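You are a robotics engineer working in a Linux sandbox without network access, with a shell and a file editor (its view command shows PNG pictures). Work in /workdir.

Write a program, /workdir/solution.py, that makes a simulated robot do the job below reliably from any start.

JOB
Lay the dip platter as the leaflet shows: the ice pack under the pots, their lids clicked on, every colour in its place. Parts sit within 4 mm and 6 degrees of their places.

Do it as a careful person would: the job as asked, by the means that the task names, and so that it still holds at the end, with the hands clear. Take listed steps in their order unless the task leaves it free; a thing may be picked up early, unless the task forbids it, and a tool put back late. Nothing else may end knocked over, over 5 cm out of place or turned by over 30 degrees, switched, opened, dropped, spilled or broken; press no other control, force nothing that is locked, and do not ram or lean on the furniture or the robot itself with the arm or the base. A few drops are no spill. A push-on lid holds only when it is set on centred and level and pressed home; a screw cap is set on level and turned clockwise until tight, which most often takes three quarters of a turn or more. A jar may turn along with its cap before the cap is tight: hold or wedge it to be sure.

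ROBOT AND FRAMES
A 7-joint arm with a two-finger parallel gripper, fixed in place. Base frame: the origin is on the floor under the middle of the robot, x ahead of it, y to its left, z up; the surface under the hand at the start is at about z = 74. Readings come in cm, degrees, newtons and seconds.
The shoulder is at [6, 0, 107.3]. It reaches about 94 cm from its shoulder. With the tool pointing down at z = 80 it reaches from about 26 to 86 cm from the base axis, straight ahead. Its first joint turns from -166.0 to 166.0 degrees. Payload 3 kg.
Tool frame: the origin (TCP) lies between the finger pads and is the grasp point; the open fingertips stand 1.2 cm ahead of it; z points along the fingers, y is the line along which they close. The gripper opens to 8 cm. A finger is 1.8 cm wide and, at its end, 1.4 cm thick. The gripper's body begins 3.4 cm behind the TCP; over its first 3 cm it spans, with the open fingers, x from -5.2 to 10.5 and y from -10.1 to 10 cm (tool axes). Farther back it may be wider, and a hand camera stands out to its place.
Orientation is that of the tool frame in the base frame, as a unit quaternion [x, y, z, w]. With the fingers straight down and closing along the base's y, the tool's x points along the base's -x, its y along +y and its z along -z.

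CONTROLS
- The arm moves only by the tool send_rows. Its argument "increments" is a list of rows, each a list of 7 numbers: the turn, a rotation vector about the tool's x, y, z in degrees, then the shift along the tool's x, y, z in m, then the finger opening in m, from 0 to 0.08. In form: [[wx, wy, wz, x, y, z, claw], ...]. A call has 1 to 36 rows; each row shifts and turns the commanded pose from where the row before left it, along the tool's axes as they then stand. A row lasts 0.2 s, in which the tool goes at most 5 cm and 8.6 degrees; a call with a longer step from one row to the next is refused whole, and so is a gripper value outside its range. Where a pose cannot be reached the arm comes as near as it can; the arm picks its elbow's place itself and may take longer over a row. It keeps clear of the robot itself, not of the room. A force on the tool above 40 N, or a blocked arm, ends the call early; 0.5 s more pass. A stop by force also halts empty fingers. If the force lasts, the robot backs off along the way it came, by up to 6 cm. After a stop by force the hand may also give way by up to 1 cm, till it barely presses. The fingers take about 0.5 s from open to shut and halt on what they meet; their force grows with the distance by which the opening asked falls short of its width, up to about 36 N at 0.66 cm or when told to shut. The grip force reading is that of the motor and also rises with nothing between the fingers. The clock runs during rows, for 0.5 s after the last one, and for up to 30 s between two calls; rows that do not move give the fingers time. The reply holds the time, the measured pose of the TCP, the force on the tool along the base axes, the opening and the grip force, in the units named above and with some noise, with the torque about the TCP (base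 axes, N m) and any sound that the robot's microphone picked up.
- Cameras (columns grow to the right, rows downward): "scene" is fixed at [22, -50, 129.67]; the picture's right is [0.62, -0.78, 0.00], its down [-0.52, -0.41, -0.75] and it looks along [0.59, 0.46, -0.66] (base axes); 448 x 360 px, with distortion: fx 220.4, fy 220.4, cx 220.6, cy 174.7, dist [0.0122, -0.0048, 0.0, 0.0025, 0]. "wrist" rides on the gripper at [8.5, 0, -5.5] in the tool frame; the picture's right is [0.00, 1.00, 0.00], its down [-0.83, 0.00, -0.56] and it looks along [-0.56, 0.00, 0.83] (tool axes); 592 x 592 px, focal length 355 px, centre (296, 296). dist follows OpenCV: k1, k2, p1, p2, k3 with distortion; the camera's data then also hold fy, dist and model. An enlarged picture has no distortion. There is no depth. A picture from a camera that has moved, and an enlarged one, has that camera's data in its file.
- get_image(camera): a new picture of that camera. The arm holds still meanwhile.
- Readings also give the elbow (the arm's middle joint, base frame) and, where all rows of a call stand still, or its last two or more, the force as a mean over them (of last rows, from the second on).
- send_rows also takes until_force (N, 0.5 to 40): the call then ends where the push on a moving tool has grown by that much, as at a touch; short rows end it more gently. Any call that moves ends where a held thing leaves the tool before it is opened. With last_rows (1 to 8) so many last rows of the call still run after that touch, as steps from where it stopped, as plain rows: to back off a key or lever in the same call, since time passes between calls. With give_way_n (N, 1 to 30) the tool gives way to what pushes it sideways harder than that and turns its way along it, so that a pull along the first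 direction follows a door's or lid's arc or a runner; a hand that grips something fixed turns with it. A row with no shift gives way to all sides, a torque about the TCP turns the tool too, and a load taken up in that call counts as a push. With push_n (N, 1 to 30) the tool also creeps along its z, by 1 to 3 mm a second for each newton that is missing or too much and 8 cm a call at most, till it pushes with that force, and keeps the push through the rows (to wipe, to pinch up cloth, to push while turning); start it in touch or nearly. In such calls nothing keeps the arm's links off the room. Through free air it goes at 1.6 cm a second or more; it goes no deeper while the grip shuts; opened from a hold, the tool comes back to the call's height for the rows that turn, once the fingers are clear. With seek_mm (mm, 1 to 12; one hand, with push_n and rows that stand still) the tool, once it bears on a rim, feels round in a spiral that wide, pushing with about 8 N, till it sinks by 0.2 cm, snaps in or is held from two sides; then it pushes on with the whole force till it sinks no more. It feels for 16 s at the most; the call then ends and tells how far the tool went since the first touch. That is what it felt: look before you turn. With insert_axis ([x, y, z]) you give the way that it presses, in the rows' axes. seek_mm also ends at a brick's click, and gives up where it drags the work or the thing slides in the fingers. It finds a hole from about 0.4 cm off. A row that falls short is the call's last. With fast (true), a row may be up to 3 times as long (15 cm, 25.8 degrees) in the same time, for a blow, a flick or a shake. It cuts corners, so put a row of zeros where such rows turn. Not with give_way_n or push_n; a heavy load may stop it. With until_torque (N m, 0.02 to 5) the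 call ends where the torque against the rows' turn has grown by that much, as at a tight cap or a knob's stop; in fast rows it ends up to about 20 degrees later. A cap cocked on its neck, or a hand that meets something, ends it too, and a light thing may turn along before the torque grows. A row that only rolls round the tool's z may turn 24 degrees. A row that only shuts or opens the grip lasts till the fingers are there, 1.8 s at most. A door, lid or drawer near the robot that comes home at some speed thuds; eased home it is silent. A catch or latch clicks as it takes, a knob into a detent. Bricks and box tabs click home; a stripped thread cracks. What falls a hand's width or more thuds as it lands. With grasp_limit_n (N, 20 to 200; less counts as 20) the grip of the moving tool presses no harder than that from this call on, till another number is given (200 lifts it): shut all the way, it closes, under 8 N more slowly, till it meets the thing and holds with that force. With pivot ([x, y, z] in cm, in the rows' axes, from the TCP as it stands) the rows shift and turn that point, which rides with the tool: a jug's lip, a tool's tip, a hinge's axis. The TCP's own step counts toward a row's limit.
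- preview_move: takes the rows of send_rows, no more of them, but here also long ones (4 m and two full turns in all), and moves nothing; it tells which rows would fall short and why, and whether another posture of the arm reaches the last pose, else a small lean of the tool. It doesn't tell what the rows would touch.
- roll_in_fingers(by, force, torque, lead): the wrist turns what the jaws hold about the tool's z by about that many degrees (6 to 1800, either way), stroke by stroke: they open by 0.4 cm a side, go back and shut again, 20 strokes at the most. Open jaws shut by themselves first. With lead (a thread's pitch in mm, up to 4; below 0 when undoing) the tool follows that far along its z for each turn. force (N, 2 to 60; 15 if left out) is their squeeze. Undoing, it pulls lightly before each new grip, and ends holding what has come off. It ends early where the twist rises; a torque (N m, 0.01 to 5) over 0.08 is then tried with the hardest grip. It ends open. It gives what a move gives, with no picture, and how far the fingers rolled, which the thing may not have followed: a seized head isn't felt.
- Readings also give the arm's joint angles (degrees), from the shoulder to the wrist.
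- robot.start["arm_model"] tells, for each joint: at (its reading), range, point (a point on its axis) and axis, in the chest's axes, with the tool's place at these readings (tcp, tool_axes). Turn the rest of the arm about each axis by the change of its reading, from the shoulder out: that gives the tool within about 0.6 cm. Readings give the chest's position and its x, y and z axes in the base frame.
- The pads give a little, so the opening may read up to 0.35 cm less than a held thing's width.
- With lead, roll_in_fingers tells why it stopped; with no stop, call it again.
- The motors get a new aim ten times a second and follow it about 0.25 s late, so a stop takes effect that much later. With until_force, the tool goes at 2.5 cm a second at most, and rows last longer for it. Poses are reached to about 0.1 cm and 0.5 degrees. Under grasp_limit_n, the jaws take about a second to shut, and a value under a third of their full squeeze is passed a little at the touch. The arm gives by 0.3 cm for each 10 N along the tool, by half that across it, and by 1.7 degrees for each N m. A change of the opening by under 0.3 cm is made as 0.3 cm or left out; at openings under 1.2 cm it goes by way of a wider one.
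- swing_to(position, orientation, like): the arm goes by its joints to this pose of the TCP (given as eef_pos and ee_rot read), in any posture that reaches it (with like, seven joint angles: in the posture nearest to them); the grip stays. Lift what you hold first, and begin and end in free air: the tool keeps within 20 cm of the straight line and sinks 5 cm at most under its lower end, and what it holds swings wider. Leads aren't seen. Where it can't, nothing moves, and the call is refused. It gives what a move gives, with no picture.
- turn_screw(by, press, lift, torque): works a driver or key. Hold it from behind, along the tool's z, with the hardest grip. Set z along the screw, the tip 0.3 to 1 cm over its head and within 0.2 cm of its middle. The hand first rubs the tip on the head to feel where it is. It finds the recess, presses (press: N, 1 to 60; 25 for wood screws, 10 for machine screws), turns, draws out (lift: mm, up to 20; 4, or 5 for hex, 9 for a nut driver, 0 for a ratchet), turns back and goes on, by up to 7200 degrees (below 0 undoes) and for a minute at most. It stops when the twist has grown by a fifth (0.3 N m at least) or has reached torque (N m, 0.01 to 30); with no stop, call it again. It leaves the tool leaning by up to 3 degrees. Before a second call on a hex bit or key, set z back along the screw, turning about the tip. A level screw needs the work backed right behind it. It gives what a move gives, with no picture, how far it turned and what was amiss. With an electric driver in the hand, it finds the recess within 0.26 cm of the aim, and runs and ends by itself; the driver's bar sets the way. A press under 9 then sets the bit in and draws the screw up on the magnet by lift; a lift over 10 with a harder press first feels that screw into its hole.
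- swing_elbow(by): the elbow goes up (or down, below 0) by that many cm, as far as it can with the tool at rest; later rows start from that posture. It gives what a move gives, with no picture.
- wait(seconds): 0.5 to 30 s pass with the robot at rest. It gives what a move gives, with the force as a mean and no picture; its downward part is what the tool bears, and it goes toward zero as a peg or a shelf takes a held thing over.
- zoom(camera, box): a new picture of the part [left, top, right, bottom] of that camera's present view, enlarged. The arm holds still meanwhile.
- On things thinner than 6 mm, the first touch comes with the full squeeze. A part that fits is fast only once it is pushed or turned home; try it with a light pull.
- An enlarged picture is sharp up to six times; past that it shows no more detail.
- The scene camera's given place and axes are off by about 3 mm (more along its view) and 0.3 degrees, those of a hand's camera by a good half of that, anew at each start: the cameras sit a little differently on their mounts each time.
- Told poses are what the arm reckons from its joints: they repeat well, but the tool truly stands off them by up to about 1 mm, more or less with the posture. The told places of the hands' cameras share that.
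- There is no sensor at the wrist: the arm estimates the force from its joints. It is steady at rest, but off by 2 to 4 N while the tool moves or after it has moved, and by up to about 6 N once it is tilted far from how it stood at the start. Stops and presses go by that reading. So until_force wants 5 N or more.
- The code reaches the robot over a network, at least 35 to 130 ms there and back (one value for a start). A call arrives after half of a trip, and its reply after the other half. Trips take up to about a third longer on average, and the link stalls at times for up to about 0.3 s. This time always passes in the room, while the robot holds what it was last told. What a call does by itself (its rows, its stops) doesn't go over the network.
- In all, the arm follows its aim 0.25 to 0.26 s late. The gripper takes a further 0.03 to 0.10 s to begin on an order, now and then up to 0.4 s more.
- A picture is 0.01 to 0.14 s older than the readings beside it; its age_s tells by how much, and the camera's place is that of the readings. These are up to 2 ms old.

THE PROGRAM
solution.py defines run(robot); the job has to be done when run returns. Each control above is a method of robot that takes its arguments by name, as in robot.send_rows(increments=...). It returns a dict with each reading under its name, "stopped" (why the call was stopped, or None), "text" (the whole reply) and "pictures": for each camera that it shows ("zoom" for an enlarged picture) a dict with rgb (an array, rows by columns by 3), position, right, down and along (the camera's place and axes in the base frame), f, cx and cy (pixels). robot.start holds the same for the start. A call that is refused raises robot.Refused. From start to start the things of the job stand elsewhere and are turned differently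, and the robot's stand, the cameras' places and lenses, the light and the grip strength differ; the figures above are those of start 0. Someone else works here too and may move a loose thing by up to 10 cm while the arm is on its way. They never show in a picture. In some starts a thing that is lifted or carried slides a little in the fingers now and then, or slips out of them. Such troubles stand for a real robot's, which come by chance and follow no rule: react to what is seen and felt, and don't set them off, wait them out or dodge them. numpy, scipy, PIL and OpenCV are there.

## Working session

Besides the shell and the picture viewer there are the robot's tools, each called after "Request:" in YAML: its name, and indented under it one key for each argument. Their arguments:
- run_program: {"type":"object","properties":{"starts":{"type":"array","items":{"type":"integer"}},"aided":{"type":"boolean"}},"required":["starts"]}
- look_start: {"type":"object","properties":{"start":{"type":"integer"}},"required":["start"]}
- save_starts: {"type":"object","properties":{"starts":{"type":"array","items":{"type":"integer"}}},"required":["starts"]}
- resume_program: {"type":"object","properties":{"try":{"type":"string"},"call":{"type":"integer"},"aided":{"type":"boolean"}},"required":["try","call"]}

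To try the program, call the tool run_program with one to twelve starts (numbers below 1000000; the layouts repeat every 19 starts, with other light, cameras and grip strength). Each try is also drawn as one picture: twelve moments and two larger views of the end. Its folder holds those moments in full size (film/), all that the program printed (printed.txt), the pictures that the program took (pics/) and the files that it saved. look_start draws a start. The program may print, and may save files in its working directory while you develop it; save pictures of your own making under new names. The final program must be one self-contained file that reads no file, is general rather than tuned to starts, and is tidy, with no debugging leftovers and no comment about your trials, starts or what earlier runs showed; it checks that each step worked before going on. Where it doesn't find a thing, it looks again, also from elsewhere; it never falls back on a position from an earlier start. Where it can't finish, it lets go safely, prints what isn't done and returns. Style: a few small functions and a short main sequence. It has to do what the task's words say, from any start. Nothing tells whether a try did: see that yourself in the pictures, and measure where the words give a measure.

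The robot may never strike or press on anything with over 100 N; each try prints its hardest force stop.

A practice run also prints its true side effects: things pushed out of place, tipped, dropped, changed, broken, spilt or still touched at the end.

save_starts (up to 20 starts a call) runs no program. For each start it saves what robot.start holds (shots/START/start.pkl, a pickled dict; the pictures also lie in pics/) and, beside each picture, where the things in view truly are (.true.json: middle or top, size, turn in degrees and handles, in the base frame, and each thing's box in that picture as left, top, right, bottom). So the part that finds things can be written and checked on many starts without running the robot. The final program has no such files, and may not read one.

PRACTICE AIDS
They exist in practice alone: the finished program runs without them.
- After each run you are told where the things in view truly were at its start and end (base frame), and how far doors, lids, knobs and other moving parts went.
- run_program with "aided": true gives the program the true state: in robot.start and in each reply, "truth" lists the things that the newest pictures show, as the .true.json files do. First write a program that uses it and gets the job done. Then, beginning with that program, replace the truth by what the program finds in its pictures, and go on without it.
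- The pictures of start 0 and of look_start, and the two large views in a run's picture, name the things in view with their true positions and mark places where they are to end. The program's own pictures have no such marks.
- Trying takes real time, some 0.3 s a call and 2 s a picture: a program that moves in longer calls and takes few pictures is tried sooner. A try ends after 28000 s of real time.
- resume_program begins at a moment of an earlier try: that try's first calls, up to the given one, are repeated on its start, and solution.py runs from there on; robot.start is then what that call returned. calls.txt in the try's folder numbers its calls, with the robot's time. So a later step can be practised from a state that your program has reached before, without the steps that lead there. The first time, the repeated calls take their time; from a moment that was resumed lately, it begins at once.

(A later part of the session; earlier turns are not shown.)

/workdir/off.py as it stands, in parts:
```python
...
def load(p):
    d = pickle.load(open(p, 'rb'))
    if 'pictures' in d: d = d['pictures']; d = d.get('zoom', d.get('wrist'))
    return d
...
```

```bash
cd /workdir && ls -la . src runs && cat src/00_head.py src/10_geometry.py src/20_models.py
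```

```text
.:
total 112
drwxr-xr-x  8 agent agent 4096 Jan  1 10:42 .
drwxr-xr-x 22 root  root  4096 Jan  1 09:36 ..
-rw-r--r--  1 agent agent 2832 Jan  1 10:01 c_finger.py
-rw-r--r--  1 agent agent 1153 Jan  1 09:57 c_holder.py
-rw-r--r--  1 agent agent 1728 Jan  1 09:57 c_plat.py
-rw-r--r--  1 agent agent 2861 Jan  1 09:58 c_right.py
-rw-r--r--  1 agent agent 4020 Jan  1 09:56 calib1.py
-rw-r--r--  1 agent agent 1285 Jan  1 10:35 collect.py
-rw-r--r--  1 agent agent 1671 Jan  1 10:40 dev.py
-rw-r--r--  1 agent agent  607 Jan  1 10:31 ex1.py
-rw-r--r--  1 agent agent 2267 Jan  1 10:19 ex2.py
-rw-r--r--  1 agent agent 1166 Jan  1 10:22 ex3.py
-rw-r--r--  1 agent agent 1147 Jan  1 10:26 ex4.py
-rw-r--r--  1 agent agent 1873 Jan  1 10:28 ex5.py
-rw-r--r--  1 agent agent 2637 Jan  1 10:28 exlib.py
-rw-r--r--  1 agent agent 2123 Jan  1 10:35 lib0.py
-rw-r--r--  1 agent agent  233 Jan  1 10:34 logs.py
-rw-r--r--  1 agent agent  589 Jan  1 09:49 mont.py
-rw-r--r--  1 agent agent  740 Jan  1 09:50 off.py
drwxr-xr-x  2 agent agent 4096 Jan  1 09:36 pics
drwxr-xr-x 33 agent agent 4096 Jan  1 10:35 runs
drwxr-xr-x 21 agent agent 4096 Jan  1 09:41 shots
-rw-r--r--  1 agent agent 3408 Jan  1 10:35 solution.py
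drwxr-xr-x  2 agent agent 4096 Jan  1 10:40 src
drwxr-xr-x  3 agent agent 4096 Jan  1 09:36 start0
-rw-r--r--  1 agent agent  515 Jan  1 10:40 t_fing.py
-rw-r--r--  1 agent agent 1783 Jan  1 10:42 t_surv.py
drwxr-xr-x  2 agent agent 4096 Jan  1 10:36 view

runs:
total 132
drwxr-xr-x 33 agent agent 4096 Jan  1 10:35 .
drwxr-xr-x  8 agent agent 4096 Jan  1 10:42 ..
drwxr-xr-x  3 agent agent 4096 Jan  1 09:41 002_start1
drwxr-xr-x  4 agent agent 4096 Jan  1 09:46 003_start0
drwxr-xr-x  4 agent agent 4096 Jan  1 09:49 004_start0
drwxr-xr-x  4 agent agent 4096 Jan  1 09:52 005_start0
drwxr-xr-x  4 agent agent 4096 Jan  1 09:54 006_start0
drwxr-xr-x  4 agent agent 4096 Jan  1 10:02 007_start19
drwxr-xr-x  4 agent agent 4096 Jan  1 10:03 007_start20
drwxr-xr-x  4 agent agent 4096 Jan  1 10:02 007_start21
drwxr-xr-x  4 agent agent 4096 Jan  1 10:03 007_start22
drwxr-xr-x  4 agent agent 4096 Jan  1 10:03 007_start23
drwxr-xr-x  4 agent agent 4096 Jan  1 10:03 007_start24
drwxr-xr-x  4 agent agent 4096 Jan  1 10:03 007_start25
drwxr-xr-x  4 agent agent 4096 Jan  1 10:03 007_start26
drwxr-xr-x  4 agent agent 4096 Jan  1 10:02 007_start27
drwxr-xr-x  4 agent agent 4096 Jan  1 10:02 007_start28
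drwxr-xr-x  4 agent agent 4096 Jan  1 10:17 008_start0
drwxr-xr-x  4 agent agent 4096 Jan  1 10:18 009_start0
drwxr-xr-x  4 agent agent 4096 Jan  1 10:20 010_start0
drwxr-xr-x  4 agent agent 4096 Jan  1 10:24 011_start0
drwxr-xr-x  4 agent agent 4096 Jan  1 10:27 012_start0
drwxr-xr-x  4 agent agent 4096 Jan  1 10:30 013_start0
drwxr-xr-x  4 agent agent 4096 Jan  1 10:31 014_start0
drwxr-xr-x  4 agent agent 4096 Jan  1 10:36 015_start29
drwxr-xr-x  4 agent agent 4096 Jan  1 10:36 015_start30
drwxr-xr-x  4 agent agent 4096 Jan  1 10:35 015_start31
drwxr-xr-x  4 agent agent 4096 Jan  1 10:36 015_start32
drwxr-xr-x  4 agent agent 4096 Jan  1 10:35 015_start33
drwxr-xr-x  4 agent agent 4096 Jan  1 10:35 015_start34
drwxr-xr-x  4 agent agent 4096 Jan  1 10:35 015_start35
drwxr-xr-x  4 agent agent 4096 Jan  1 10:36 015_start36
drwxr-xr-x  4 agent agent 4096 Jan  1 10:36 015_start37

src:
total 40
drwxr-xr-x 2 agent agent 4096 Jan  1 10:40 .
drwxr-xr-x 8 agent agent 4096 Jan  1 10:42 ..
-rw-r--r-- 1 agent agent  284 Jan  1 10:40 00_head.py
-rw-r--r-- 1 agent agent 6467 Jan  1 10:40 10_geometry.py
-rw-r--r-- 1 agent agent 5804 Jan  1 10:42 20_models.py
-rw-r--r-- 1 agent agent 9296 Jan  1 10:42 30_vision.py
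"""Lays the dip platter in the order and the colours that its leaflet shows."""
from functools import cached_property, lru_cache
from itertools import permutations, product

import cv2
import numpy as np
from numpy.linalg import inv, norm
from scipy.spatial.transform import Rotation


# ---------------------------------------------------------------- poses (4 x 4, cm, degrees)

EX, EY, EZ = np.eye(3)
DOWN = np.diag([-1.0, 1.0, -1.0])


def pose(place=(0, 0, 0), axes=np.eye(3)):
    return np.block([[axes, np.reshape(place, (3, 1))], [np.zeros(3), 1.0]])


def turn(vector):
    return Rotation.from_rotvec(np.radians(vector)).as_matrix()


def flat(x=0.0, y=0.0, z=0.0, yaw=0.0):
    return pose((x, y, z), turn(yaw * EZ))


def carry(m, points):
    return np.asarray(points, float) @ m[:3, :3].T + m[:3, 3]


def shifted(m, by):
    return pose(m[:3, 3] + by, m[:3, :3])


def nudged(m, step):
    """The pose shifted by step[:3] and turned about its origin by the rotation vector step[3:]."""
    return pose(m[:3, 3] + step[:3], turn(step[3:]) @ m[:3, :3])


def between(a, b):
    """The step that nudges pose a to pose b."""
    return np.append(b[:3, 3] - a[:3, 3], np.degrees(Rotation.from_matrix(b[:3, :3] @ a[:3, :3].T).as_rotvec()))


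def gap(a, b):
    """How far two poses are apart, in cm and in degrees."""
    return norm(between(a, b).reshape(2, 3), axis=1)


def yaw_of(m):
    return np.degrees(np.arctan2(m[1, 0] - m[0, 1], m[0, 0] + m[1, 1]))


def unit(v):
    return v / np.maximum(norm(v, axis=-1, keepdims=True), 1e-9)


def dot(a, b):
    return np.einsum("...i,...i", a, b)


def circle(count, start=0.0):
    angles = np.radians(start + np.arange(count) * 360 / count)
    return np.column_stack([np.cos(angles), np.sin(angles), 0 * angles])


def grid(a, b, counts):
    return np.stack(np.meshgrid(*map(np.linspace, a, b, counts)), -1).reshape(-1, 3)


def shell(a, b, spacing):
    """Points all over the faces of a block."""
    counts = (np.abs(np.subtract(b, a)) / spacing + 2).astype(int)
    return np.vstack([grid(a, b, np.where(axis, 2, counts)) for axis in np.eye(3)])


# ---------------------------------------------------------------- wire models

class Shape:
    """A thing's edges and colours as they show in a picture, and the solids that it fills."""

    def __init__(self, grain=0.2):
        self.grain = grain
        self.edges = np.zeros((0, 14))        # point, way, two face normals, rounding, shows as a crease
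        self.skin = np.zeros((0, 7))          # point, normal, colour
        self.surface = np.zeros((0, 3))
        self.boxes, self.drums = [], []

    def _add(self, points, ways, face_a, face_b, rounding=0.0, crease=True):
        columns = np.broadcast_arrays(points, ways, face_a, face_b)
        self.edges = np.vstack([self.edges, np.hstack([*columns, np.tile([rounding, crease], (len(points), 1))])])
        return self

    def line(self, a, b, face_a=EZ, face_b=EZ, rounding=0.0, spacing=0.5, crease=True):
        way = np.subtract(b, a)
        count = max(2, int(norm(way) / spacing + 0.4))
        points = a + np.outer((np.arange(count) + 1) / (count + 1), way)
        return self._add(points - rounding * (face_a + face_b), unit(way), face_a, face_b, rounding, crease)

    def ring(self, centre, radius, up=1, out=1):
        radial = circle(max(16, int(14 * radius)))
        return self._add(centre + radius * radial, np.cross(EZ, radial), up * EZ, out * radial)

    def box(self, a, b, edges="", rounding=0.0, spacing=0.5):
        """A block between two corners; edges names those that show: t(op), u(pright), b(ottom)."""
        low, high = np.minimum(a, b), np.maximum(a, b)
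        self.boxes.append((low + 0.3 * rounding, high - 0.3 * rounding))
        self.surface = np.vstack([self.surface, shell(low, high, self.grain)])
        for (way, u, v), s, t in product([(EX, EY, EZ), (EY, EX, EZ), (EZ, EX, EY)], (-1, 1), (-1, 1)):
            if ("u" if way[2] else "t" if t > 0 else "b") in edges:
                start = np.where(s * u + t * v > 0, high, low)
                self.line(start, start + way * (high - low), s * u, t * v, rounding, spacing)
        return self

    def drum(self, x, y, low, high, radius, shows=True):
        self.drums.append((x, y, low, high, radius))
        out, arc, z = shell((0, 0, low), (radius, 2 * np.pi * radius, high), self.grain).T
        self.surface = np.vstack([self.surface, np.c_[x + out * np.cos(arc / radius), y + out * np.sin(arc / radius), z]])
        for u, v in product((-EX, EX), (-EY, EY)) if shows else ():
            corner = (x, y, 0) + radius * (u + v)
            self.line(corner + low * EZ, corner + high * EZ, u, v, radius, 0.35, crease=False)
        return self

    def paint(self, colour, points, normals=(0, 0, 0)):
        columns = np.broadcast_arrays(points, normals)
        self.skin = np.vstack([self.skin, np.hstack([*columns, np.full((len(points), 1), list(COLOURS).index(colour))])])
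        return self

    def outline(self, eye, chosen=slice(None)):
        """Points on the edges as seen from eye (or from many), the edges' ways, and which of them show."""
        points, ways, face_a, face_b, rounding, crease = np.hsplit(self.edges[chosen], [3, 6, 9, 12, 13])
        sight = eye[..., None, :] - points
        see_a, see_b = dot(sight, face_a) > 0, dot(sight, face_b) > 0
        across = np.cross(ways, sight)
        near = np.minimum(rounding / norm(across, axis=-1, keepdims=True), 1)
        across = unit(across)
        tangent = across * np.sign(dot(across, face_a + face_b))[..., None] * np.sqrt(1 - near ** 2)
        bulge = np.where((see_a & see_b)[..., None], unit(face_a + face_b), tangent + near * np.cross(across, ways))
        return points + rounding * bulge, ways, (see_a ^ see_b) | (see_a & (crease[:, 0] > 0))

    def hides(self, eye, points, margin):
        """Which points lie behind the solids, grown by margin."""
        sight = eye - points + 1e-9
        hidden = np.zeros(len(points), bool)
        for low, high in self.boxes:
            a, b = (low - margin - points) / sight, (high + margin - points) / sight
            hidden |= np.maximum(np.minimum(a, b).max(1), 0) < np.minimum(np.maximum(a, b).min(1), 1)
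        for x, y, low, high, radius in self.drums:
            a, b = (low - margin - points[:, 2]) / sight[:, 2], (high + margin - points[:, 2]) / sight[:, 2]
            first, last = np.maximum(np.minimum(a, b), 0), np.minimum(np.maximum(a, b), 1)
            off, way = points[:, :2] - (x, y), sight[:, :2]
            nearest = np.clip(-dot(off, way) / dot(way, way), first, last)
            hidden |= (first < last) & (norm(off + nearest[:, None] * way, axis=1) < radius + margin)
        return hidden


# ---------------------------------------------------------------- what the things look like

COLOURS = {  # hue, how far off it may be, least and most saturation
    "slate": (205, 180, 0.0, 0.3), "wood": (35, 14, 0.3, 0.9), "white": (0, 180, 0.0, 0.22),
    "clear": (0, 180, 0.0, 0.3), "sky": (203, 14, 0.35, 1.0),
    "blue": (228, 22, 0.25, 1.0), "green": (130, 32, 0.25, 1.0), "red": (357, 11, 0.45, 1.0),
    "cream": (45, 16, 0.12, 0.45), "herb": (75, 22, 0.15, 0.6), "salmon": (18, 11, 0.3, 0.7),
    "orange": (21, 9, 0.62, 1.0), "lime": (100, 42, 0.15, 1.0), "ivory": (40, 180, 0.0, 0.28),
    "yellow": (51, 9, 0.4, 1.0),
}
SLOTS = 5.28 * (np.arange(4) - 1.5)
SOCKETS = [(0.5, -42), (8, -42)]


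@lru_cache(None)
def fingers_shape(opening):
    """The fingers, in the tool's frame."""
    shape = Shape(0.3)
    for side, (inner, outer, a, b) in product((-1, 1), [(0, 1.42, 1.2, -0.5), (0.7, 2.05, -0.5, -1.3), (0.9, 2.7, -1.3, -3.4)]):
        shape.box((-0.92, side * (opening / 2 + inner), a), (0.92, side * (opening / 2 + outer), b))
    return shape


def palm_shape():
    """The gripper's body, the camera and the wrist, in the tool's frame."""
    shape = Shape(0.8).box((-2.3, -10.1, -3.4), (2.3, 10.1, -10)).drum(0, 0, -22, -9, 5.5, False)
    return shape.box((0, -2, -4.7), (10.9, 2, -9)).box((-5.2, -3.2, -5), (0, 3.2, -9))


def finger_edges(opening):
    shape = Shape()
    pad_top, pad_far, pad_inner, pad_tip = (0.88, 0.92, -0.53), (-0.9, 0.82, -0.515), (-0.96, 0.02, -0.45), (0.75, 0.97, 1.09)
    tip, heel, bend = (0.755, 1.447, 1.07), (0.70, 1.635, -0.435), (0.95, 2.54, -2.17)
    lines = [(pad_top, pad_far), (pad_far, pad_inner), (pad_top, pad_tip), (tip, heel), (heel, bend),
             (pad_far, (-0.85, 1.53, -1.9)), (tip, (0.75, 0.2, 1.09))]
    for side, ends in product((-1, 1), lines):
        a, b = (np.add(ends, (0, opening / 2, 0)) * (1, side, 1))
        shape.line(a, b, EX, EX, spacing=0.15)
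    return shape


def boards_shape():
    shape = Shape()
    for side in (-1, 1):
        a, b = np.array([(-13.8, 16.7 * side, 0), (11.7, 44.4 * side, 0.8)])
        shape.box(a, b, "t", spacing=1.2).paint("slate", grid(a + (1, side, 0.8), b - (1, side, 0), (4, 3, 1)))
    for x, y in SOCKETS:
        shape.drum(x, y, 0.8, 3.0, 1.1, False)
    return shape.paint("wood", grid((-16.5, -42, 0), (-16.5, 42, 0), (1, 10, 1))).paint("wood", grid((-8, -12, 0), (8, 12, 0), (3, 2, 1)))


def leaflet_shape():
    """The sheet: x runs up it, z stands out of it."""
    shape = Shape().box((0, -21.3, -0.2), (30.1, 21.3, 0), "t", spacing=1.2)
    corners = np.array([(1.2, -5.2, 0), (1.2, -15, 0), (8.2, -15, 0), (8.2, -5.2, 0)])
    for a, b in zip(corners, np.roll(corners, 1, 0)):
        shape.line(a, b)
    return shape.paint("white", grid((0.5, -20, 0), (29, 20, 0), (2, 8, 1))).paint("white", grid((3, -2, 0), (7, 2, 0), (2, 2, 1)))


def platter_shape():
    shape = Shape().box((-10, -14, 0), (10, 14, 0.75)).paint("wood", grid((-9.6, -13.6, 2), (9.6, 13.6, 2), (2, 6, 1)))
    for x, high in (-10, 2.4), (0, 4.8), (9.2, 4.8):
        shape.box((x, -14, 0), (x + 0.8, 14, high), "t", 0.1)
    for side in (-1, 1):
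        shape.box((-9.2, 13.2 * side, 0), (0, 14 * side, 2.4), "t", 0.1).box((0.8, 13.2 * side, 0), (9.2, 14 * side, 4.8), "t", 0.1)
        shape.box((0.8, 11.3 * side, 0), (9.2, 13.2 * side, 3.95)).line((0.8, 11.3 * side, 4), (9.2, 11.3 * side, 4), EZ, -side * EY, 0.1)
        for x in 0.8, 8.1:
            shape.box((x, 7 * side, 0), (x + 1.1, 11.3 * side, 1.6), "t", 0.05)
        for x, y in product((-9.2, -0.6), SLOTS):
            shape.box((x, y + 0.38 * side, 0.8), (x + 0.6, y + 0.62 * side, 2.4), "t", spacing=0.25)
    return shape


def ice_shape():
    return Shape().box((-2.8, -11, 0), (2.8, 11, 1.8), "tub", 0.3).paint("sky", grid((-2, -10, 0.9), (2, 10, 0.9), (2, 8, 1)))


def holder_shape():
    shape = Shape().box((-4.05, -13.05, 0), (4.05, 13.05, 0.45), "t").paint("white", grid((-3.3, -12, 0.4), (3.3, 12, 0.4), (2, 8, 1)))
    for y in -8.8, 0, 8.8:
        shape.ring((0, y, 0.45), 2.53, out=-1)
    for y in -4.4, 4.4:
        shape.drum(0, y, 0.45, 2.8, 0.9).ring((0, y, 2.8), 0.9)
    return shape


def pot_shape(colour, dip):
    shape = Shape().drum(0, 0, 0, 5.2, 2.4).ring(5.2 * EZ, 2.4).ring(5.2 * EZ, 2.2, out=-1).ring(0 * EZ, 2.4, up=-1)
    return shape.paint(colour, 2.3 * circle(12) + 3.8 * EZ, circle(12)).paint(dip, 0.9 * circle(5) + 4.6 * EZ, EZ)


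def lid_shape():
    shape = Shape().drum(0, 0, 0, 1.4, 2.77).ring(1.4 * EZ, 2.77).ring(0 * EZ, 2.77, up=-1)
    return shape.paint("clear", 2 * circle(10) + EZ)


def spoon_shape():
    shape = Shape().drum(0, 0, 0, 7.6, 0.44).paint("wood", grid((0, 0, 3), (0, 0, 10.5), (1, 1, 10)))
    rim = circle(20)[:, [2, 0, 1]] * (1, 1.2, 1.8) + (-0.3, 0, 9.4)
    for a, b in zip(rim, np.roll(rim, 1, 0)):
        shape.line(a, b, -EX, unit(np.cross(b - a, -EX)))
    return shape.box((-0.2, -0.8, 8.1), (0.35, 0.8, 10.7))


def divider_shape():
    return Shape().box((-0.2, -4.45, 0), (0.2, 4.45, 2.8), "tub", 0.04).paint("white", grid((0, -4, 1.5), (0, 4, 2.5), (1, 5, 2)))


def bundle_shape(colour):
    shape = Shape().box((-3.5, -1.7, 1.25), (3.5, 1.7, 2.2), rounding=0.2).box((-3.5, -1.15, 0.3), (3.5, 1.15, 3.15))
    faces = circle(12)[:, [2, 0, 1]]
    corners = 1.76 * circle(12, 15)[:, [2, 0, 1]] + 1.72 * EZ
    for k, corner in enumerate(corners):
        shape.line(corner - 3.5 * EX, corner + 3.5 * EX, faces[k], faces[(k + 1) % 12], spacing=0.9)
        shape.line(corners[k - 1], corner, faces[k], faces[k])
        for end in (-EX, EX) if k % 2 == 0 else ():
            shape.line(corners[k - 1] + 3.5 * end, corner + 3.5 * end, faces[k], end)
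    return shape.paint(colour, grid((-2.9, -0.9, 1.72), (2.9, 0.9, 1.72), (6, 2, 1)))
```

```bash
cd /workdir && cat src/30_vision.py dev.py logs.py t_surv.py exlib.py
```

```text
# ---------------------------------------------------------------- pictures

RANDOM = np.random.default_rng(0)


class Thing:
    def __init__(self, name, shape, at=None):
        self.name, self.shape, self.pose = name, shape, at


def camera_of(picture):
    return pose(picture["position"], np.column_stack([picture[key] for key in ("right", "down", "along")]))


class View:
    """A picture of the hand's camera, with the camera's pose and the hand that shows in it."""

    def __init__(self, picture, camera, tool, opening):
        self.rgb = cv2.GaussianBlur(picture["rgb"].astype(np.float32), (0, 0), 0.8)
        self.focal, self.centre = picture["f"], np.array([picture["cx"], picture["cy"]]) - 0.5
        self.camera, self.hand = camera, Thing("hand", fingers_shape(round(opening, 1)), tool)

    def project(self, points):
        local = carry(inv(self.camera), points)
        return self.centre + self.focal * local[..., :2] / np.maximum(local[..., 2:], 0.01)

    def read(self, image, pixels):
        """The image's values at these pixels; zero outside it."""
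        u, v = np.moveaxis(np.clip(pixels + 0.5, 0, np.array(image.shape[1::-1]) - 1).astype(int), -1, 0)
        return image[v, u]

    def hidden(self, points, things, margin=0.12):
        hidden = np.zeros(len(points), bool)
        for thing in things:
            back = inv(thing.pose)
            hidden |= thing.shape.hides(carry(back, self.camera[:3, 3]), carry(back, points), margin)
        return hidden

    @cached_property
    def free(self):
        """Where the picture shows something other than the fingers."""
        size = self.rgb.shape[1::-1]
        pixels = grid((0, 0, 1), (size[0], size[1], 1), (148, 148, 1))
        far = carry(self.camera, 30 * (pixels - (*self.centre, 0)) / (self.focal, self.focal, 1))
        free = np.pad(~self.hidden(far, [self.hand]).reshape(148, 148)[1:-1, 1:-1], 1)
        return cv2.resize(free.astype(np.uint8), size, interpolation=cv2.INTER_NEAREST) > 0

    @cached_property
    def grain(self):
        """The way of the edges around each pixel, as a complex number of twice its angle."""
        slope = (cv2.Sobel(self.rgb, -1, 0, 1) - 1j * cv2.Sobel(self.rgb, -1, 1, 0)) / 8
        square = (slope ** 2).sum(2)
        real, imaginary, power = (cv2.GaussianBlur(part, (0, 0), 2.0) for part in (square.real, square.imag, (abs(slope) ** 2).sum(2)))
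        return (real + 1j * imaginary) / (power + 15)

    @cached_property
    def colours(self):
        """For each pixel and each of COLOURS, whether the pixel has it."""
        hue, saturation, _ = np.split(cv2.cvtColor(self.rgb, cv2.COLOR_RGB2HSV), 3, axis=2)
        middle, wide, least, most = np.array(list(COLOURS.values()), np.float32).T
        return (abs((hue - middle + 180) % 360 - 180) <= wide) & (least <= saturation) & (saturation <= most)


def colour_share(shape, poses, views):
    """For each pose, the share of the shape's skin that shows in its own colour."""
    points, normals, colour = np.hsplit(shape.skin, [3, 6])
    good, seen = 0, 0.2 * len(points)
    for view in views:
        eyes = np.einsum("ni,nij->nj", view.camera[:3, 3] - poses[:, :3, 3], poses[:, :3, :3])
        pixels = view.project(points @ poses[:, :3, :3].transpose(0, 2, 1) + poses[:, None, :3, 3])
        shows = view.read(view.free, pixels) & (eyes @ normals.T >= dot(points, normals))
        matches = view.read(view.colours, pixels)[:, np.arange(len(points)), colour[:, 0].astype(int)]
        good, seen = good + (shows & matches).sum(1), seen + shows.sum(1)
    return good / seen


def edge_share(shape, poses, views):
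    """For each pose, how well the pictures' edges run along the shape's."""
    chosen = np.linspace(0, len(shape.edges) - 1, 110).astype(int)
    good, seen = 0, 15
    for view in views:
        eyes = np.einsum("ni,nij->nj", view.camera[:3, 3] - poses[:, :3, 3], poses[:, :3, :3])
        points, ways, shows = shape.outline(eyes, chosen)
        pixels, ahead = (view.project(p @ poses[:, :3, :3].transpose(0, 2, 1) + poses[:, None, :3, 3]) for p in (points, points + 0.05 * ways))
        shows &= view.read(view.free, pixels)
        way = unit(ahead - pixels) @ (1, -1j)
        good, seen = good + (shows * (view.read(view.grain, pixels) * way ** 2).real).sum(1), seen + shows.sum(1)
    return good / seen


def scatter(poses, spread, count):
    """So many poses strewn around the given ones."""
    poses = np.array(poses)[np.arange(count) % len(poses)]
    steps = RANDOM.normal(size=(count, 6)) * spread
    poses[:, :3, 3] += steps[:, :3]
    poses[:, :3, :3] = turn(steps[:, 3:]) @ poses[:, :3, :3]
    return poses


def likely_poses(shape, guesses, views, spread):
    """Climbs from the best of many guessed poses to the few that suit the pictures best."""
    def merit(poses):
        return colour_share(shape, poses, views) * (0.3 + edge_share(shape, poses, views))

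    shares = np.concatenate([colour_share(shape, part, views) for part in np.array_split(guesses, len(guesses) // 5000 + 1)])
    poses = guesses[np.argsort(-shares)[:3000]]
    merits = merit(poses)
    for keep, scale in (200, 1.0), (120, 0.8), (80, 0.6), (60, 0.4), (50, 0.3), (40, 0.2):
        best = np.argsort(-merits)[:keep]
        tried = np.concatenate([poses[best], scatter(poses[best], scale * spread, 9 * keep)])
        merits = merit(tried).reshape(10, keep)
        poses, merits = tried[merits.argmax(0) * keep + np.arange(keep)], merits.max(0)
    distinct = []
    for at in poses[np.argsort(-merits)]:
        if all(norm(at[:3, 3] - other[:3, 3]) > 0.8 for other in distinct):
            distinct.append(at)
    return distinct[:5]


def edge_marks(view, thing, others, frame, reach):
    """For the thing's edge points in view: how a step in frame moves them across the edge (pixels),
    and the offsets and strengths of the nearby edges in the picture."""
    eye = carry(inv(thing.pose), view.camera[:3, 3])
    points, ways, shows = thing.shape.outline(eye)
    shows &= ~thing.shape.hides(eye, points, -0.05)
    points, ways = carry(thing.pose, points[shows]), ways[shows] @ thing.pose[:3, :3].T
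    pixels = view.project(points)
    shows = (abs(pixels / view.rgb.shape[1::-1] - 0.5) < 0.49).all(1) & ~view.hidden(points, others)
    points, ways, pixels = points[shows], ways[shows], pixels[shows]
    if not len(points):
        return np.zeros((0, 14))
    along = unit(view.project(points + 0.01 * ways) - pixels)
    across = along[:, ::-1] * (1, -1)
    by_shift = np.column_stack([dot(view.project(points + 0.01 * axis) - pixels, across) / 0.01 for axis in frame[:3, :3].T])
    by_turn = np.radians(np.cross(carry(inv(frame), points), by_shift))
    span = min(reach * norm(by_shift, axis=1).mean(), 40) + 3
    offsets = np.arange(-span, span, 0.34)
    strip = (pixels[:, None] + offsets[:, None] * across[:, None]).astype(np.float32)
    profile = sum(cv2.remap(view.rgb, strip + np.float32(k * along[:, None]), None, cv2.INTER_CUBIC, borderMode=cv2.BORDER_REPLICATE) for k in (-2, 0, 2)) / 3
    slope = norm(profile[:, 4:] - profile[:, :-4], axis=2)
    peaks = slope[:, 1:-1] * (slope[:, 1:-1] >= slope[:, 2:]) * (slope[:, 1:-1] > slope[:, :-2])
    strongest = np.argsort(-peaks, axis=1)[:, :4]
    strength = np.take_along_axis(peaks, strongest, 1) ** 2
    return np.hstack([by_shift, by_turn, offsets[3:-3][strongest], strength / (strength + 60)])


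def best_step(marks, spread, so_far, starts, widest):
    """The step that lays most edge points on edges of the picture, and the share that then lie on one."""
    moves, offsets, strengths = np.hsplit(marks, [6, 10])
    steps = RANDOM.normal(size=(starts, 6)) * spread * np.linspace(0, 1, starts)[:, None]
    for width in np.geomspace(widest, 1.0, 9):
        miss = offsets - (steps @ moves.T)[..., None]
        near = strengths * np.exp(-0.5 * (miss / width) ** 2)
        total = near.sum(2) + 0.1
        stiffness = (moves.T * (1 - 0.1 / total)[:, None]) @ moves + np.diag((2 * width / spread) ** 2)
        pull = ((near * miss).sum(2) / total) @ moves - (steps + so_far) * (2 * width / spread) ** 2
        steps += np.linalg.solve(stiffness, pull[..., None])[..., 0]
    best = np.argmax(np.log(total).sum(1) - 2 * (((steps + so_far) / spread) ** 2).sum(1))
    return steps[best], near[best].max(1).sum() / (len(marks) + 8)


def fit(thing, views, others, spread, frame=None):
    """The thing's pose near the present one that suits the pictures' edges best, and how well.
    spread is how far it may be off, in the axes of frame."""
    frame = pose(thing.pose[:3, 3]) if frame is None else frame
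    spread, total = np.array(spread, float), np.zeros(6)
    moved = Thing(thing.name, thing.shape, thing.pose)
    reach = 2.5 * spread[:3].max() + 4 * np.radians(spread[3:].max())
    for scale, starts, widest in (1, 40, 4.0), (0.25, 1, 2.0), (0.1, 1, 1.2):
        marks = np.vstack([edge_marks(view, moved, others + [view.hand] * (thing.name != "fingers"), frame, scale * reach) for view in views])
        if len(marks) < 8:
            return thing.pose, None
        step, share = best_step(marks, spread, total, starts, widest)
        total += step
        moved.pose = frame @ nudged(pose(), total) @ inv(frame) @ thing.pose
    return moved.pose, share
import glob, pickle, json, time, sys, os
for f in sorted(glob.glob('/workdir/src/*.py')): exec(compile(open(f).read(), f, 'exec'))
from PIL import Image
from logs import get
np.set_printoptions(precision=2, suppress=True, linewidth=170)
CAM = pose((8.5,0,-5.5), np.array([[0,1,0],[-0.8267,0,-0.5626],[-0.5626,0,0.8267]]).T)
def overlay(view, things, others=(), scale=2):
    im = cv2.resize(np.clip(view.rgb,0,255).astype(np.uint8), None, fx=scale, fy=scale, interpolation=cv2.INTER_CUBIC)
    for t in things:
        eye = carry(inv(t.pose), view.camera[:3,3]); p, w, ok = t.shape.outline(eye)
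        ok &= ~t.shape.hides(eye, p, -0.05); P = carry(t.pose, p[ok])
        P = P[~view.hidden(P, [o for o in list(things)+list(others) if o is not t] + [view.hand]*(t.name!='fingers'))]
        for a in view.project(P):
            if abs(a).max() < 3000: cv2.circle(im, tuple(np.round(((a+.5)*scale-.5)*16).astype(int)), 20, (255,0,255), -1, cv2.LINE_AA, 4)
    return im
def sheet(ims, cols=2, out='view/m.png'):
    h, w = ims[0].shape[:2]; W = np.zeros((h*((len(ims)+cols-1)//cols), w*cols, 3), np.uint8)
    for i, im in enumerate(ims): W[i//cols*h:i//cols*h+h, i%cols*w:i%cols*w+w] = im
    Image.fromarray(W).save(out)
def truth(layout):
    T = []
    for f in ('scene', 'wrist'):
        for t in json.load(open(f'/workdir/shots/{layout}/pics/000_{f}.true.json'))['things']:
            if not any(t['name']==u['name'] and t['centre']==u['centre'] for u in T): T.append(t)
    return T
def start_of(layout): return pickle.load(open(f'/workdir/shots/{layout}/start.pkl','rb'))
def reading(s): return pose(s['eef_pos'], Rotation.from_quat(s['ee_rot']).as_matrix())
import pickle, glob, numpy as np
def logs():
    out = {}
    for f in sorted(glob.glob('runs/*/log.pkl')):
        out[int(f.split('start')[1].split('/')[0])] = f
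    return out
def get(n): return pickle.load(open(logs()[n], 'rb'))
exec(open('dev.py').read())
def mkviews(L):
    c=L['high1']; mount=inv(pose(c['eef'],c['R']))@camera_of(c); fixes=[]
    names=[k for k in L if k not in('S','leafz')]
    for k in names:
        c=L[k]; cam=camera_of(c); tool=cam@inv(mount)
        p,q=fit(Thing('fingers',finger_edges(8),tool),[View(c,cam,tool,8)],[],[0.2]*3+[0.1]*3,cam)
        fixes.append(between(pose(),inv(cam)@tool@inv(p)@cam))
    fix=nudged(pose(),np.median(fixes,0))
    return {k:View(L[k],camera_of(L[k])@fix,camera_of(L[k])@inv(mount),8) for k in names}, np.std(fixes,0)
if __name__=='__main__':
  B=boards_shape(); PL=platter_shape(); LF=leaflet_shape()
  for n in range(19,38):
    L=get(n); V,sd=mkviews(L); S=L['S']; t0=time.time()
    hv=[V['high%d'%i] for i in range(3)]
    N=40000; az=RANDOM.uniform(-70,80,N); r=RANDOM.uniform(50,85,N)
    G=np.tile(np.eye(4),(N,1,1)); G[:,:3,:3]=turn(np.outer(az+RANDOM.uniform(-45,45,N),EZ)); G[:,0,3]=r*np.cos(np.radians(az)); G[:,1,3]=r*np.sin(np.radians(az)); G[:,2,3]=74
    c=likely_poses(B,G,hv,np.array([2,2,0.1,0,0,3]))
    res=[]
    for at in c:
        p,q=fit(Thing('b',B,at),hv,[],[1,1,0.5,0.01,0.01,1.5]); q=q or 0; res.append((q*colour_share(B,p[None],hv)[0],q,p))
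    res.sort(key=lambda r:-r[0]); p=res[0][2]
    print(n,'fix sd',sd[:3],'boards',between(S,p)[[0,1,2,5]],np.array([r[0] for r in res]),round(res[0][1],2),round(time.time()-t0,1))
    bt=Thing('b',B,p); p,q=fit(bt,list(V.values()),[],[.3,.3,0.3,0.01,0.01,.5]); bt.pose=p
    v=V['left']; pts=carry(p,B.skin[B.skin[:,6]==0][:,:3]); 
    print('    all views',between(pose(),inv(S)@p)[[0,1,2,5]],round(q,2),np.median(np.vstack([v.read(v.rgb,v.project(pts))[v.read(v.free,v.project(pts))] for v in V.values()]),0))
    if n==19: sheet([overlay(V[k],[bt],scale=1) for k in V],4)
import pickle
from PIL import Image
np.set_printoptions(precision=2, suppress=True, linewidth=160)
DOWN = np.diag([-1.0, 1.0, -1.0])
def hand_axes(heading, lean=0.0):
    return turn(EZ, heading) @ turn(EY, -lean) @ DOWN
class Arm:
    def __init__(self, robot, claw=8.0):
        self.robot, self.claw = robot, claw
        self.read(robot.start); self.aim = self.pose
    def read(self, reply):
        self.reply, self.width, self.force = reply, reply["width"], np.array(reply["wrist_force"])
        self.pose = pose(reply["eef_pos"], Rotation.from_quat(reply["ee_rot"]).as_matrix())
    def rows(self, goals, step, swing):
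        rows, at = [], self.aim
        for goal in goals:
            far, angle = gap(at, goal)
            count = int(max(far / step, angle / swing)) + 1
            change = np.append(goal[:3, 3] - at[:3, 3], turn_between(at, goal)) / count
            for _ in range(count):
                rows.append([*(change[3:] @ at[:3, :3]), *(change[:3] @ at[:3, :3] / 100), self.claw / 100])
                at = nudged(at, change)
        return np.array(rows).tolist()
    def move(self, *goals, step=4.0, swing=7.0, say=None, **options):
        rows = self.rows(goals, step, swing)
        for first in range(0, len(rows), 36):
            self.read(self.robot.send_rows(increments=rows[first:first + 36], **options))
            if self.reply["stopped"]:
                self.aim = self.pose
                break
        else:
            self.aim = goals[-1]
        if say or self.reply["stopped"]: self.say(say)
        return not self.reply["stopped"]
    def grip(self, claw, say=None, n=1, **options):
        self.claw = claw
        self.read(self.robot.send_rows(increments=[[0, 0, 0, 0, 0, 0, claw / 100]] * n, **options))
        if say: self.say(say)
    def say(self, what):
        p = carry(inv(S), self.pose[:3, 3])
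        print(what, p, 'w %.2f g %.1f' % (self.width, self.reply['finger_force']), 'F', self.force, 't', self.reply['clock'], (self.reply['stopped'] or '')[:60], self.reply.get('heard', ''))
    def shot(self, name, cam='wrist'):
        r = self.robot.get_image(camera=cam); c = r['pictures'][cam]
        pickle.dump(dict(c, tool=self.pose, width=self.width), open(name + '.pkl', 'wb')); Image.fromarray(c['rgb']).save(name + '.png'); return r
def at(x, y, z, heading=0, lean=0):
    return S @ pose((x, y, z), hand_axes(heading, lean))
def tell(r, *words):
    for t in r['truth']:
        if any(w in t['name'] for w in words):
            print('   ', t['name'], carry(inv(S), t['centre']), t['yaw'], t['tilt'], np.array(t['foot_top_z']) - 74)
S = flat(68.1, 5.5, 74)
```

```bash
cd /workdir && cat solution.py collect.py && python3 -c "
import json
for t in json.load(open('shots/0/pics/000_scene.true.json'))['things']: print(t)
" | head -40
```

```text
import numpy as np, json, pickle
from scipy.spatial.transform import Rotation as Rot
from PIL import Image
DOWN = np.diag([-1.0, 1.0, -1.0])
def ori(yaw=0.0, pitch=0.0, roll=0.0):
    """Tool pointing down, turned by yaw; pitch > 0 leans the fingertips away from the camera side."""
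    return Rot.from_euler('ZYX', [yaw, -pitch, roll], degrees=True).as_matrix() @ DOWN
class Arm:
    def __init__(s, robot):
        s.r = robot; s.take(robot.start); s.claw = 0.08
    def take(s, rep):
        s.rep = rep; s.p = np.array(rep['eef_pos'], float); s.R = Rot.from_quat(rep['ee_rot']).as_matrix(); return rep
    def rows(s, p, R, step=4.0, turn=7.0):
        p = np.array(p, float)
        w = Rot.from_matrix(s.R.T @ R).as_rotvec()
        n = int(max(1, np.ceil(np.linalg.norm(p - s.p) / step), np.ceil(np.degrees(np.linalg.norm(w)) / turn)))
        out = []
        for i in range(n):
            Ri = s.R @ Rot.from_rotvec(w * i / n).as_matrix()
            out.append([*np.degrees(w / n), *(Ri.T @ (p - s.p) / n / 100), s.claw])
        return [[float(v) for v in r] for r in out]
    def go(s, p, R=None, step=4.0, **kw):
        R = s.R if R is None else R
        rows = s.rows(p, R, step)
        for i in range(0, len(rows), 36):
            s.take(s.r.send_rows(increments=rows[i:i+36], **kw))

        return s.rep
CAM = np.array([8.5, 0, -5.5]); ALONG = np.array([-0.5626, 0, 0.8267])
def proj(c, P):
    d = np.atleast_2d(P) - c['position']
    z = d @ c['along']
    return np.stack([c['cx'] + c['f'] * (d @ c['right']) / z, c['cy'] + c.get('fy', c['f']) * (d @ c['down']) / z], -1)
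def keep(name, pic):
    pickle.dump(pic, open(name + '.pkl', 'wb')); Image.fromarray(pic['rgb']).save(name + '.png')
def zoom_at(robot, cam, c, P, half, name):
    u, v = proj(c, P)[0]; h, w = c['rgb'].shape[:2]
    u = min(max(u, half), w - half); v = min(max(v, half), h - half)
    r = robot.zoom(camera=cam, box=[int(u - half), int(v - half), int(u + half), int(v + half)])
    keep(name, r['pictures']['zoom'])
def shot(robot, name):
    c = robot.get_image(camera='wrist')['pictures']['wrist']; keep(name, c); return c
def aimcam(a, S, T, dist, yaw, pitch):
    R = S[:3,:3] @ ori(yaw, pitch)
    a.go(S[:3,:3] @ np.array(T) + S[:3,3] - R @ ALONG * dist - R @ CAM, R)
def pic(a, robot, name):
    robot.wait(seconds=0.5); c = robot.get_image(camera="wrist")["pictures"]["wrist"]
    LOG[name] = dict(c, eef=a.p, R=a.R)
    return c
LOG = {}
def run(robot):
    a = Arm(robot)
    T = {t['name']: t for t in robot.start['truth']}
    ice = T['ice pack']; yaw = ice['yaw'] + 90
    S = np.eye(4); S[:3,:3] = Rot.from_euler('z', yaw, degrees=True).as_matrix(); S[:3,3] = np.array([*ice['centre'][:2], 74]) - S[:3,:3] @ [-1.4, 30.5, 0]
    a.go([a.p[0], a.p[1], 112])
    for i, h in enumerate([-40, 5, 50]):
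        a.go([6 + 44*np.cos(np.radians(h)), 44*np.sin(np.radians(h)), 116], ori(h, -8)); pic(a, robot, 'high%d' % i)
    aimcam(a, S, [-1, 30, 2], 32, 0, -12); pic(a, robot, 'left')
    aimcam(a, S, [0, 0, 2], 30, 0, -12); pic(a, robot, 'plat')
    aimcam(a, S, [18, 0, 6], 32, 0, 15); c = pic(a, robot, 'leaf')
    LOG['leafz'] = robot.zoom(camera='wrist', box=[116, 116, 476, 476])['pictures']['zoom']
    aimcam(a, S, [2, -30, 2], 34, 0, -12); pic(a, robot, 'right')
    aimcam(a, S, [-18, -30, 2], 36, 0, -25); pic(a, robot, 'front')
    LOG['S'] = S
    pickle.dump(LOG, open('log.pkl', 'wb'))
def aimcam(a, S, T, dist, yaw, pitch):
    R = S[:3,:3] @ ori(yaw, pitch)
    a.go(S[:3,:3] @ np.array(T) + S[:3,3] - R @ ALONG * dist - R @ CAM, R)
def pic(a, robot, name):
    robot.wait(seconds=0.5); c = robot.get_image(camera="wrist")["pictures"]["wrist"]
    LOG[name] = dict(c, eef=a.p, R=a.R)
    return c
LOG = {}
def run(robot):
    a = Arm(robot)
    T = {t['name']: t for t in robot.start['truth']}
    ice = T['ice pack']; yaw = ice['yaw'] + 90
    S = np.eye(4); S[:3,:3] = Rot.from_euler('z', yaw, degrees=True).as_matrix(); S[:3,3] = np.array([*ice['centre'][:2], 74]) - S[:3,:3] @ [-1.4, 30.5, 0]
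    a.go([a.p[0], a.p[1], 112])
    for i, h in enumerate([-40, 5, 50]):
        a.go([6 + 44*np.cos(np.radians(h)), 44*np.sin(np.radians(h)), 116], ori(h, -8)); pic(a, robot, 'high%d' % i)
    aimcam(a, S, [-1, 30, 2], 32, 0, -12); pic(a, robot, 'left')
    aimcam(a, S, [0, 0, 2], 30, 0, -12); pic(a, robot, 'plat')
    aimcam(a, S, [18, 0, 6], 32, 0, 15); c = pic(a, robot, 'leaf')
    LOG['leafz'] = robot.zoom(camera='wrist', box=[116, 116, 476, 476])['pictures']['zoom']
    aimcam(a, S, [2, -30, 2], 34, 0, -12); pic(a, robot, 'right')
    aimcam(a, S, [-18, -30, 2], 36, 0, -25); pic(a, robot, 'front')
    LOG['S'] = S
    pickle.dump(LOG, open('log.pkl', 'wb'))
{'name': 'bamboo platter', 'centre': [67.8, 5.5, 76.4], 'size': [28.0, 20.0, 4.8], 'yaw': -90.0, 'tilt': 0, 'foot_top_z': [74.0, 78.8], 'box': [141, 130, 226, 191]}
{'name': 'ice pack', 'centre': [66.7, 36.0, 75.7], 'size': [22.0, 5.6, 1.8], 'yaw': -90.0, 'tilt': 0, 'foot_top_z': [74.8, 76.6], 'box': [116, 124, 155, 146]}
{'name': 'pot holder', 'centre': [75.5, 36.0, 77.2], 'size': [26.1, 8.1, 2.8], 'yaw': -90.0, 'tilt': 0, 'foot_top_z': [75.8, 78.6], 'box': [126, 118, 174, 139]}
{'name': 'blue dip pot', 'centre': [75.9, -15.0, 77.4], 'size': [4.8, 4.8, 5.2], 'yaw': -90.0, 'tilt': 0, 'foot_top_z': [74.8, 80.0], 'box': [230, 156, 243, 174]}
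{'name': 'green dip pot', 'centre': [75.9, -22.5, 77.4], 'size': [4.8, 4.8, 5.2], 'yaw': -90.0, 'tilt': 0, 'foot_top_z': [74.8, 80.0], 'box': [246, 164, 261, 182]}
{'name': 'red dip pot', 'centre': [79.5, -29.1, 77.4], 'size': [4.8, 4.8, 5.2], 'yaw': 175.0, 'tilt': 0, 'foot_top_z': [74.8, 80.0], 'box': [267, 166, 283, 185]}
{'name': 'dip spoon', 'centre': [76.1, -36.5, 80.4], 'size': [2.4, 0.9, 11.2], 'yaw': -90.0, 'tilt': 0, 'foot_top_z': [74.8, 86.0], 'box': [288, 171, 298, 192]}
{'name': 'dip spoon', 'centre': [68.6, -36.5, 80.4], 'size': [2.4, 0.9, 11.2], 'yaw': -90.0, 'tilt': 0, 'foot_top_z': [74.8, 86.0], 'box': [277, 184, 288, 206]}
{'name': 'white divider', 'centre': [60.5, 42.5, 76.2], 'size': [8.9, 0.4, 2.8], 'yaw': -90.0, 'tilt': 0, 'foot_top_z': [74.8, 77.6], 'box': [108, 129, 121, 141]}
{'name': 'white divider', 'centre': [60.5, 29.5, 76.2], 'size': [8.9, 0.4, 2.8], 'yaw': -90.0, 'tilt': 0, 'foot_top_z': [74.8, 77.6], 'box': [124, 138, 138, 151]}
{'name': 'white divider', 'centre': [56.5, 42.5, 76.2], 'size': [8.9, 0.4, 2.8], 'yaw': -90.0, 'tilt': 0, 'foot_top_z': [74.8, 77.6], 'box': [100, 132, 113, 144]}
{'name': 'white divider', 'centre': [56.5, 29.5, 76.2], 'size': [8.9, 0.4, 2.8], 'yaw': -90.0, 'tilt': 0, 'foot_top_z': [74.8, 77.6], 'box': [116, 142, 131, 155]}
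{'name': 'carrot bundle', 'centre': [58.7, -25.0, 76.5], 'size': [3.4, 7.3, 3.5], 'yaw': -90.0, 'tilt': 0, 'foot_top_z': [74.8, 78.3], 'box': [220, 196, 241, 219]}
{'name': 'cucumber bundle', 'centre': [46.6, -31.8, 75.7], 'size': [3.4, 7.3, 3.5], 'yaw': 118.0, 'tilt': 0, 'foot_top_z': [74.0, 77.5], 'box': [215, 235, 232, 266]}
{'name': 'red pepper bundle', 'centre': [58.7, -19.5, 76.5], 'size': [3.4, 7.3, 3.5], 'yaw': -90.0, 'tilt': 0, 'foot_top_z': [74.8, 78.3], 'box': [206, 189, 227, 210]}
{'name': 'white radish bundle', 'centre': [58.7, -14.0, 76.5], 'size': [3.4, 7.3, 3.5], 'yaw': -90.0, 'tilt': 0, 'foot_top_z': [74.8, 78.3], 'box': [193, 181, 215, 201]}
```

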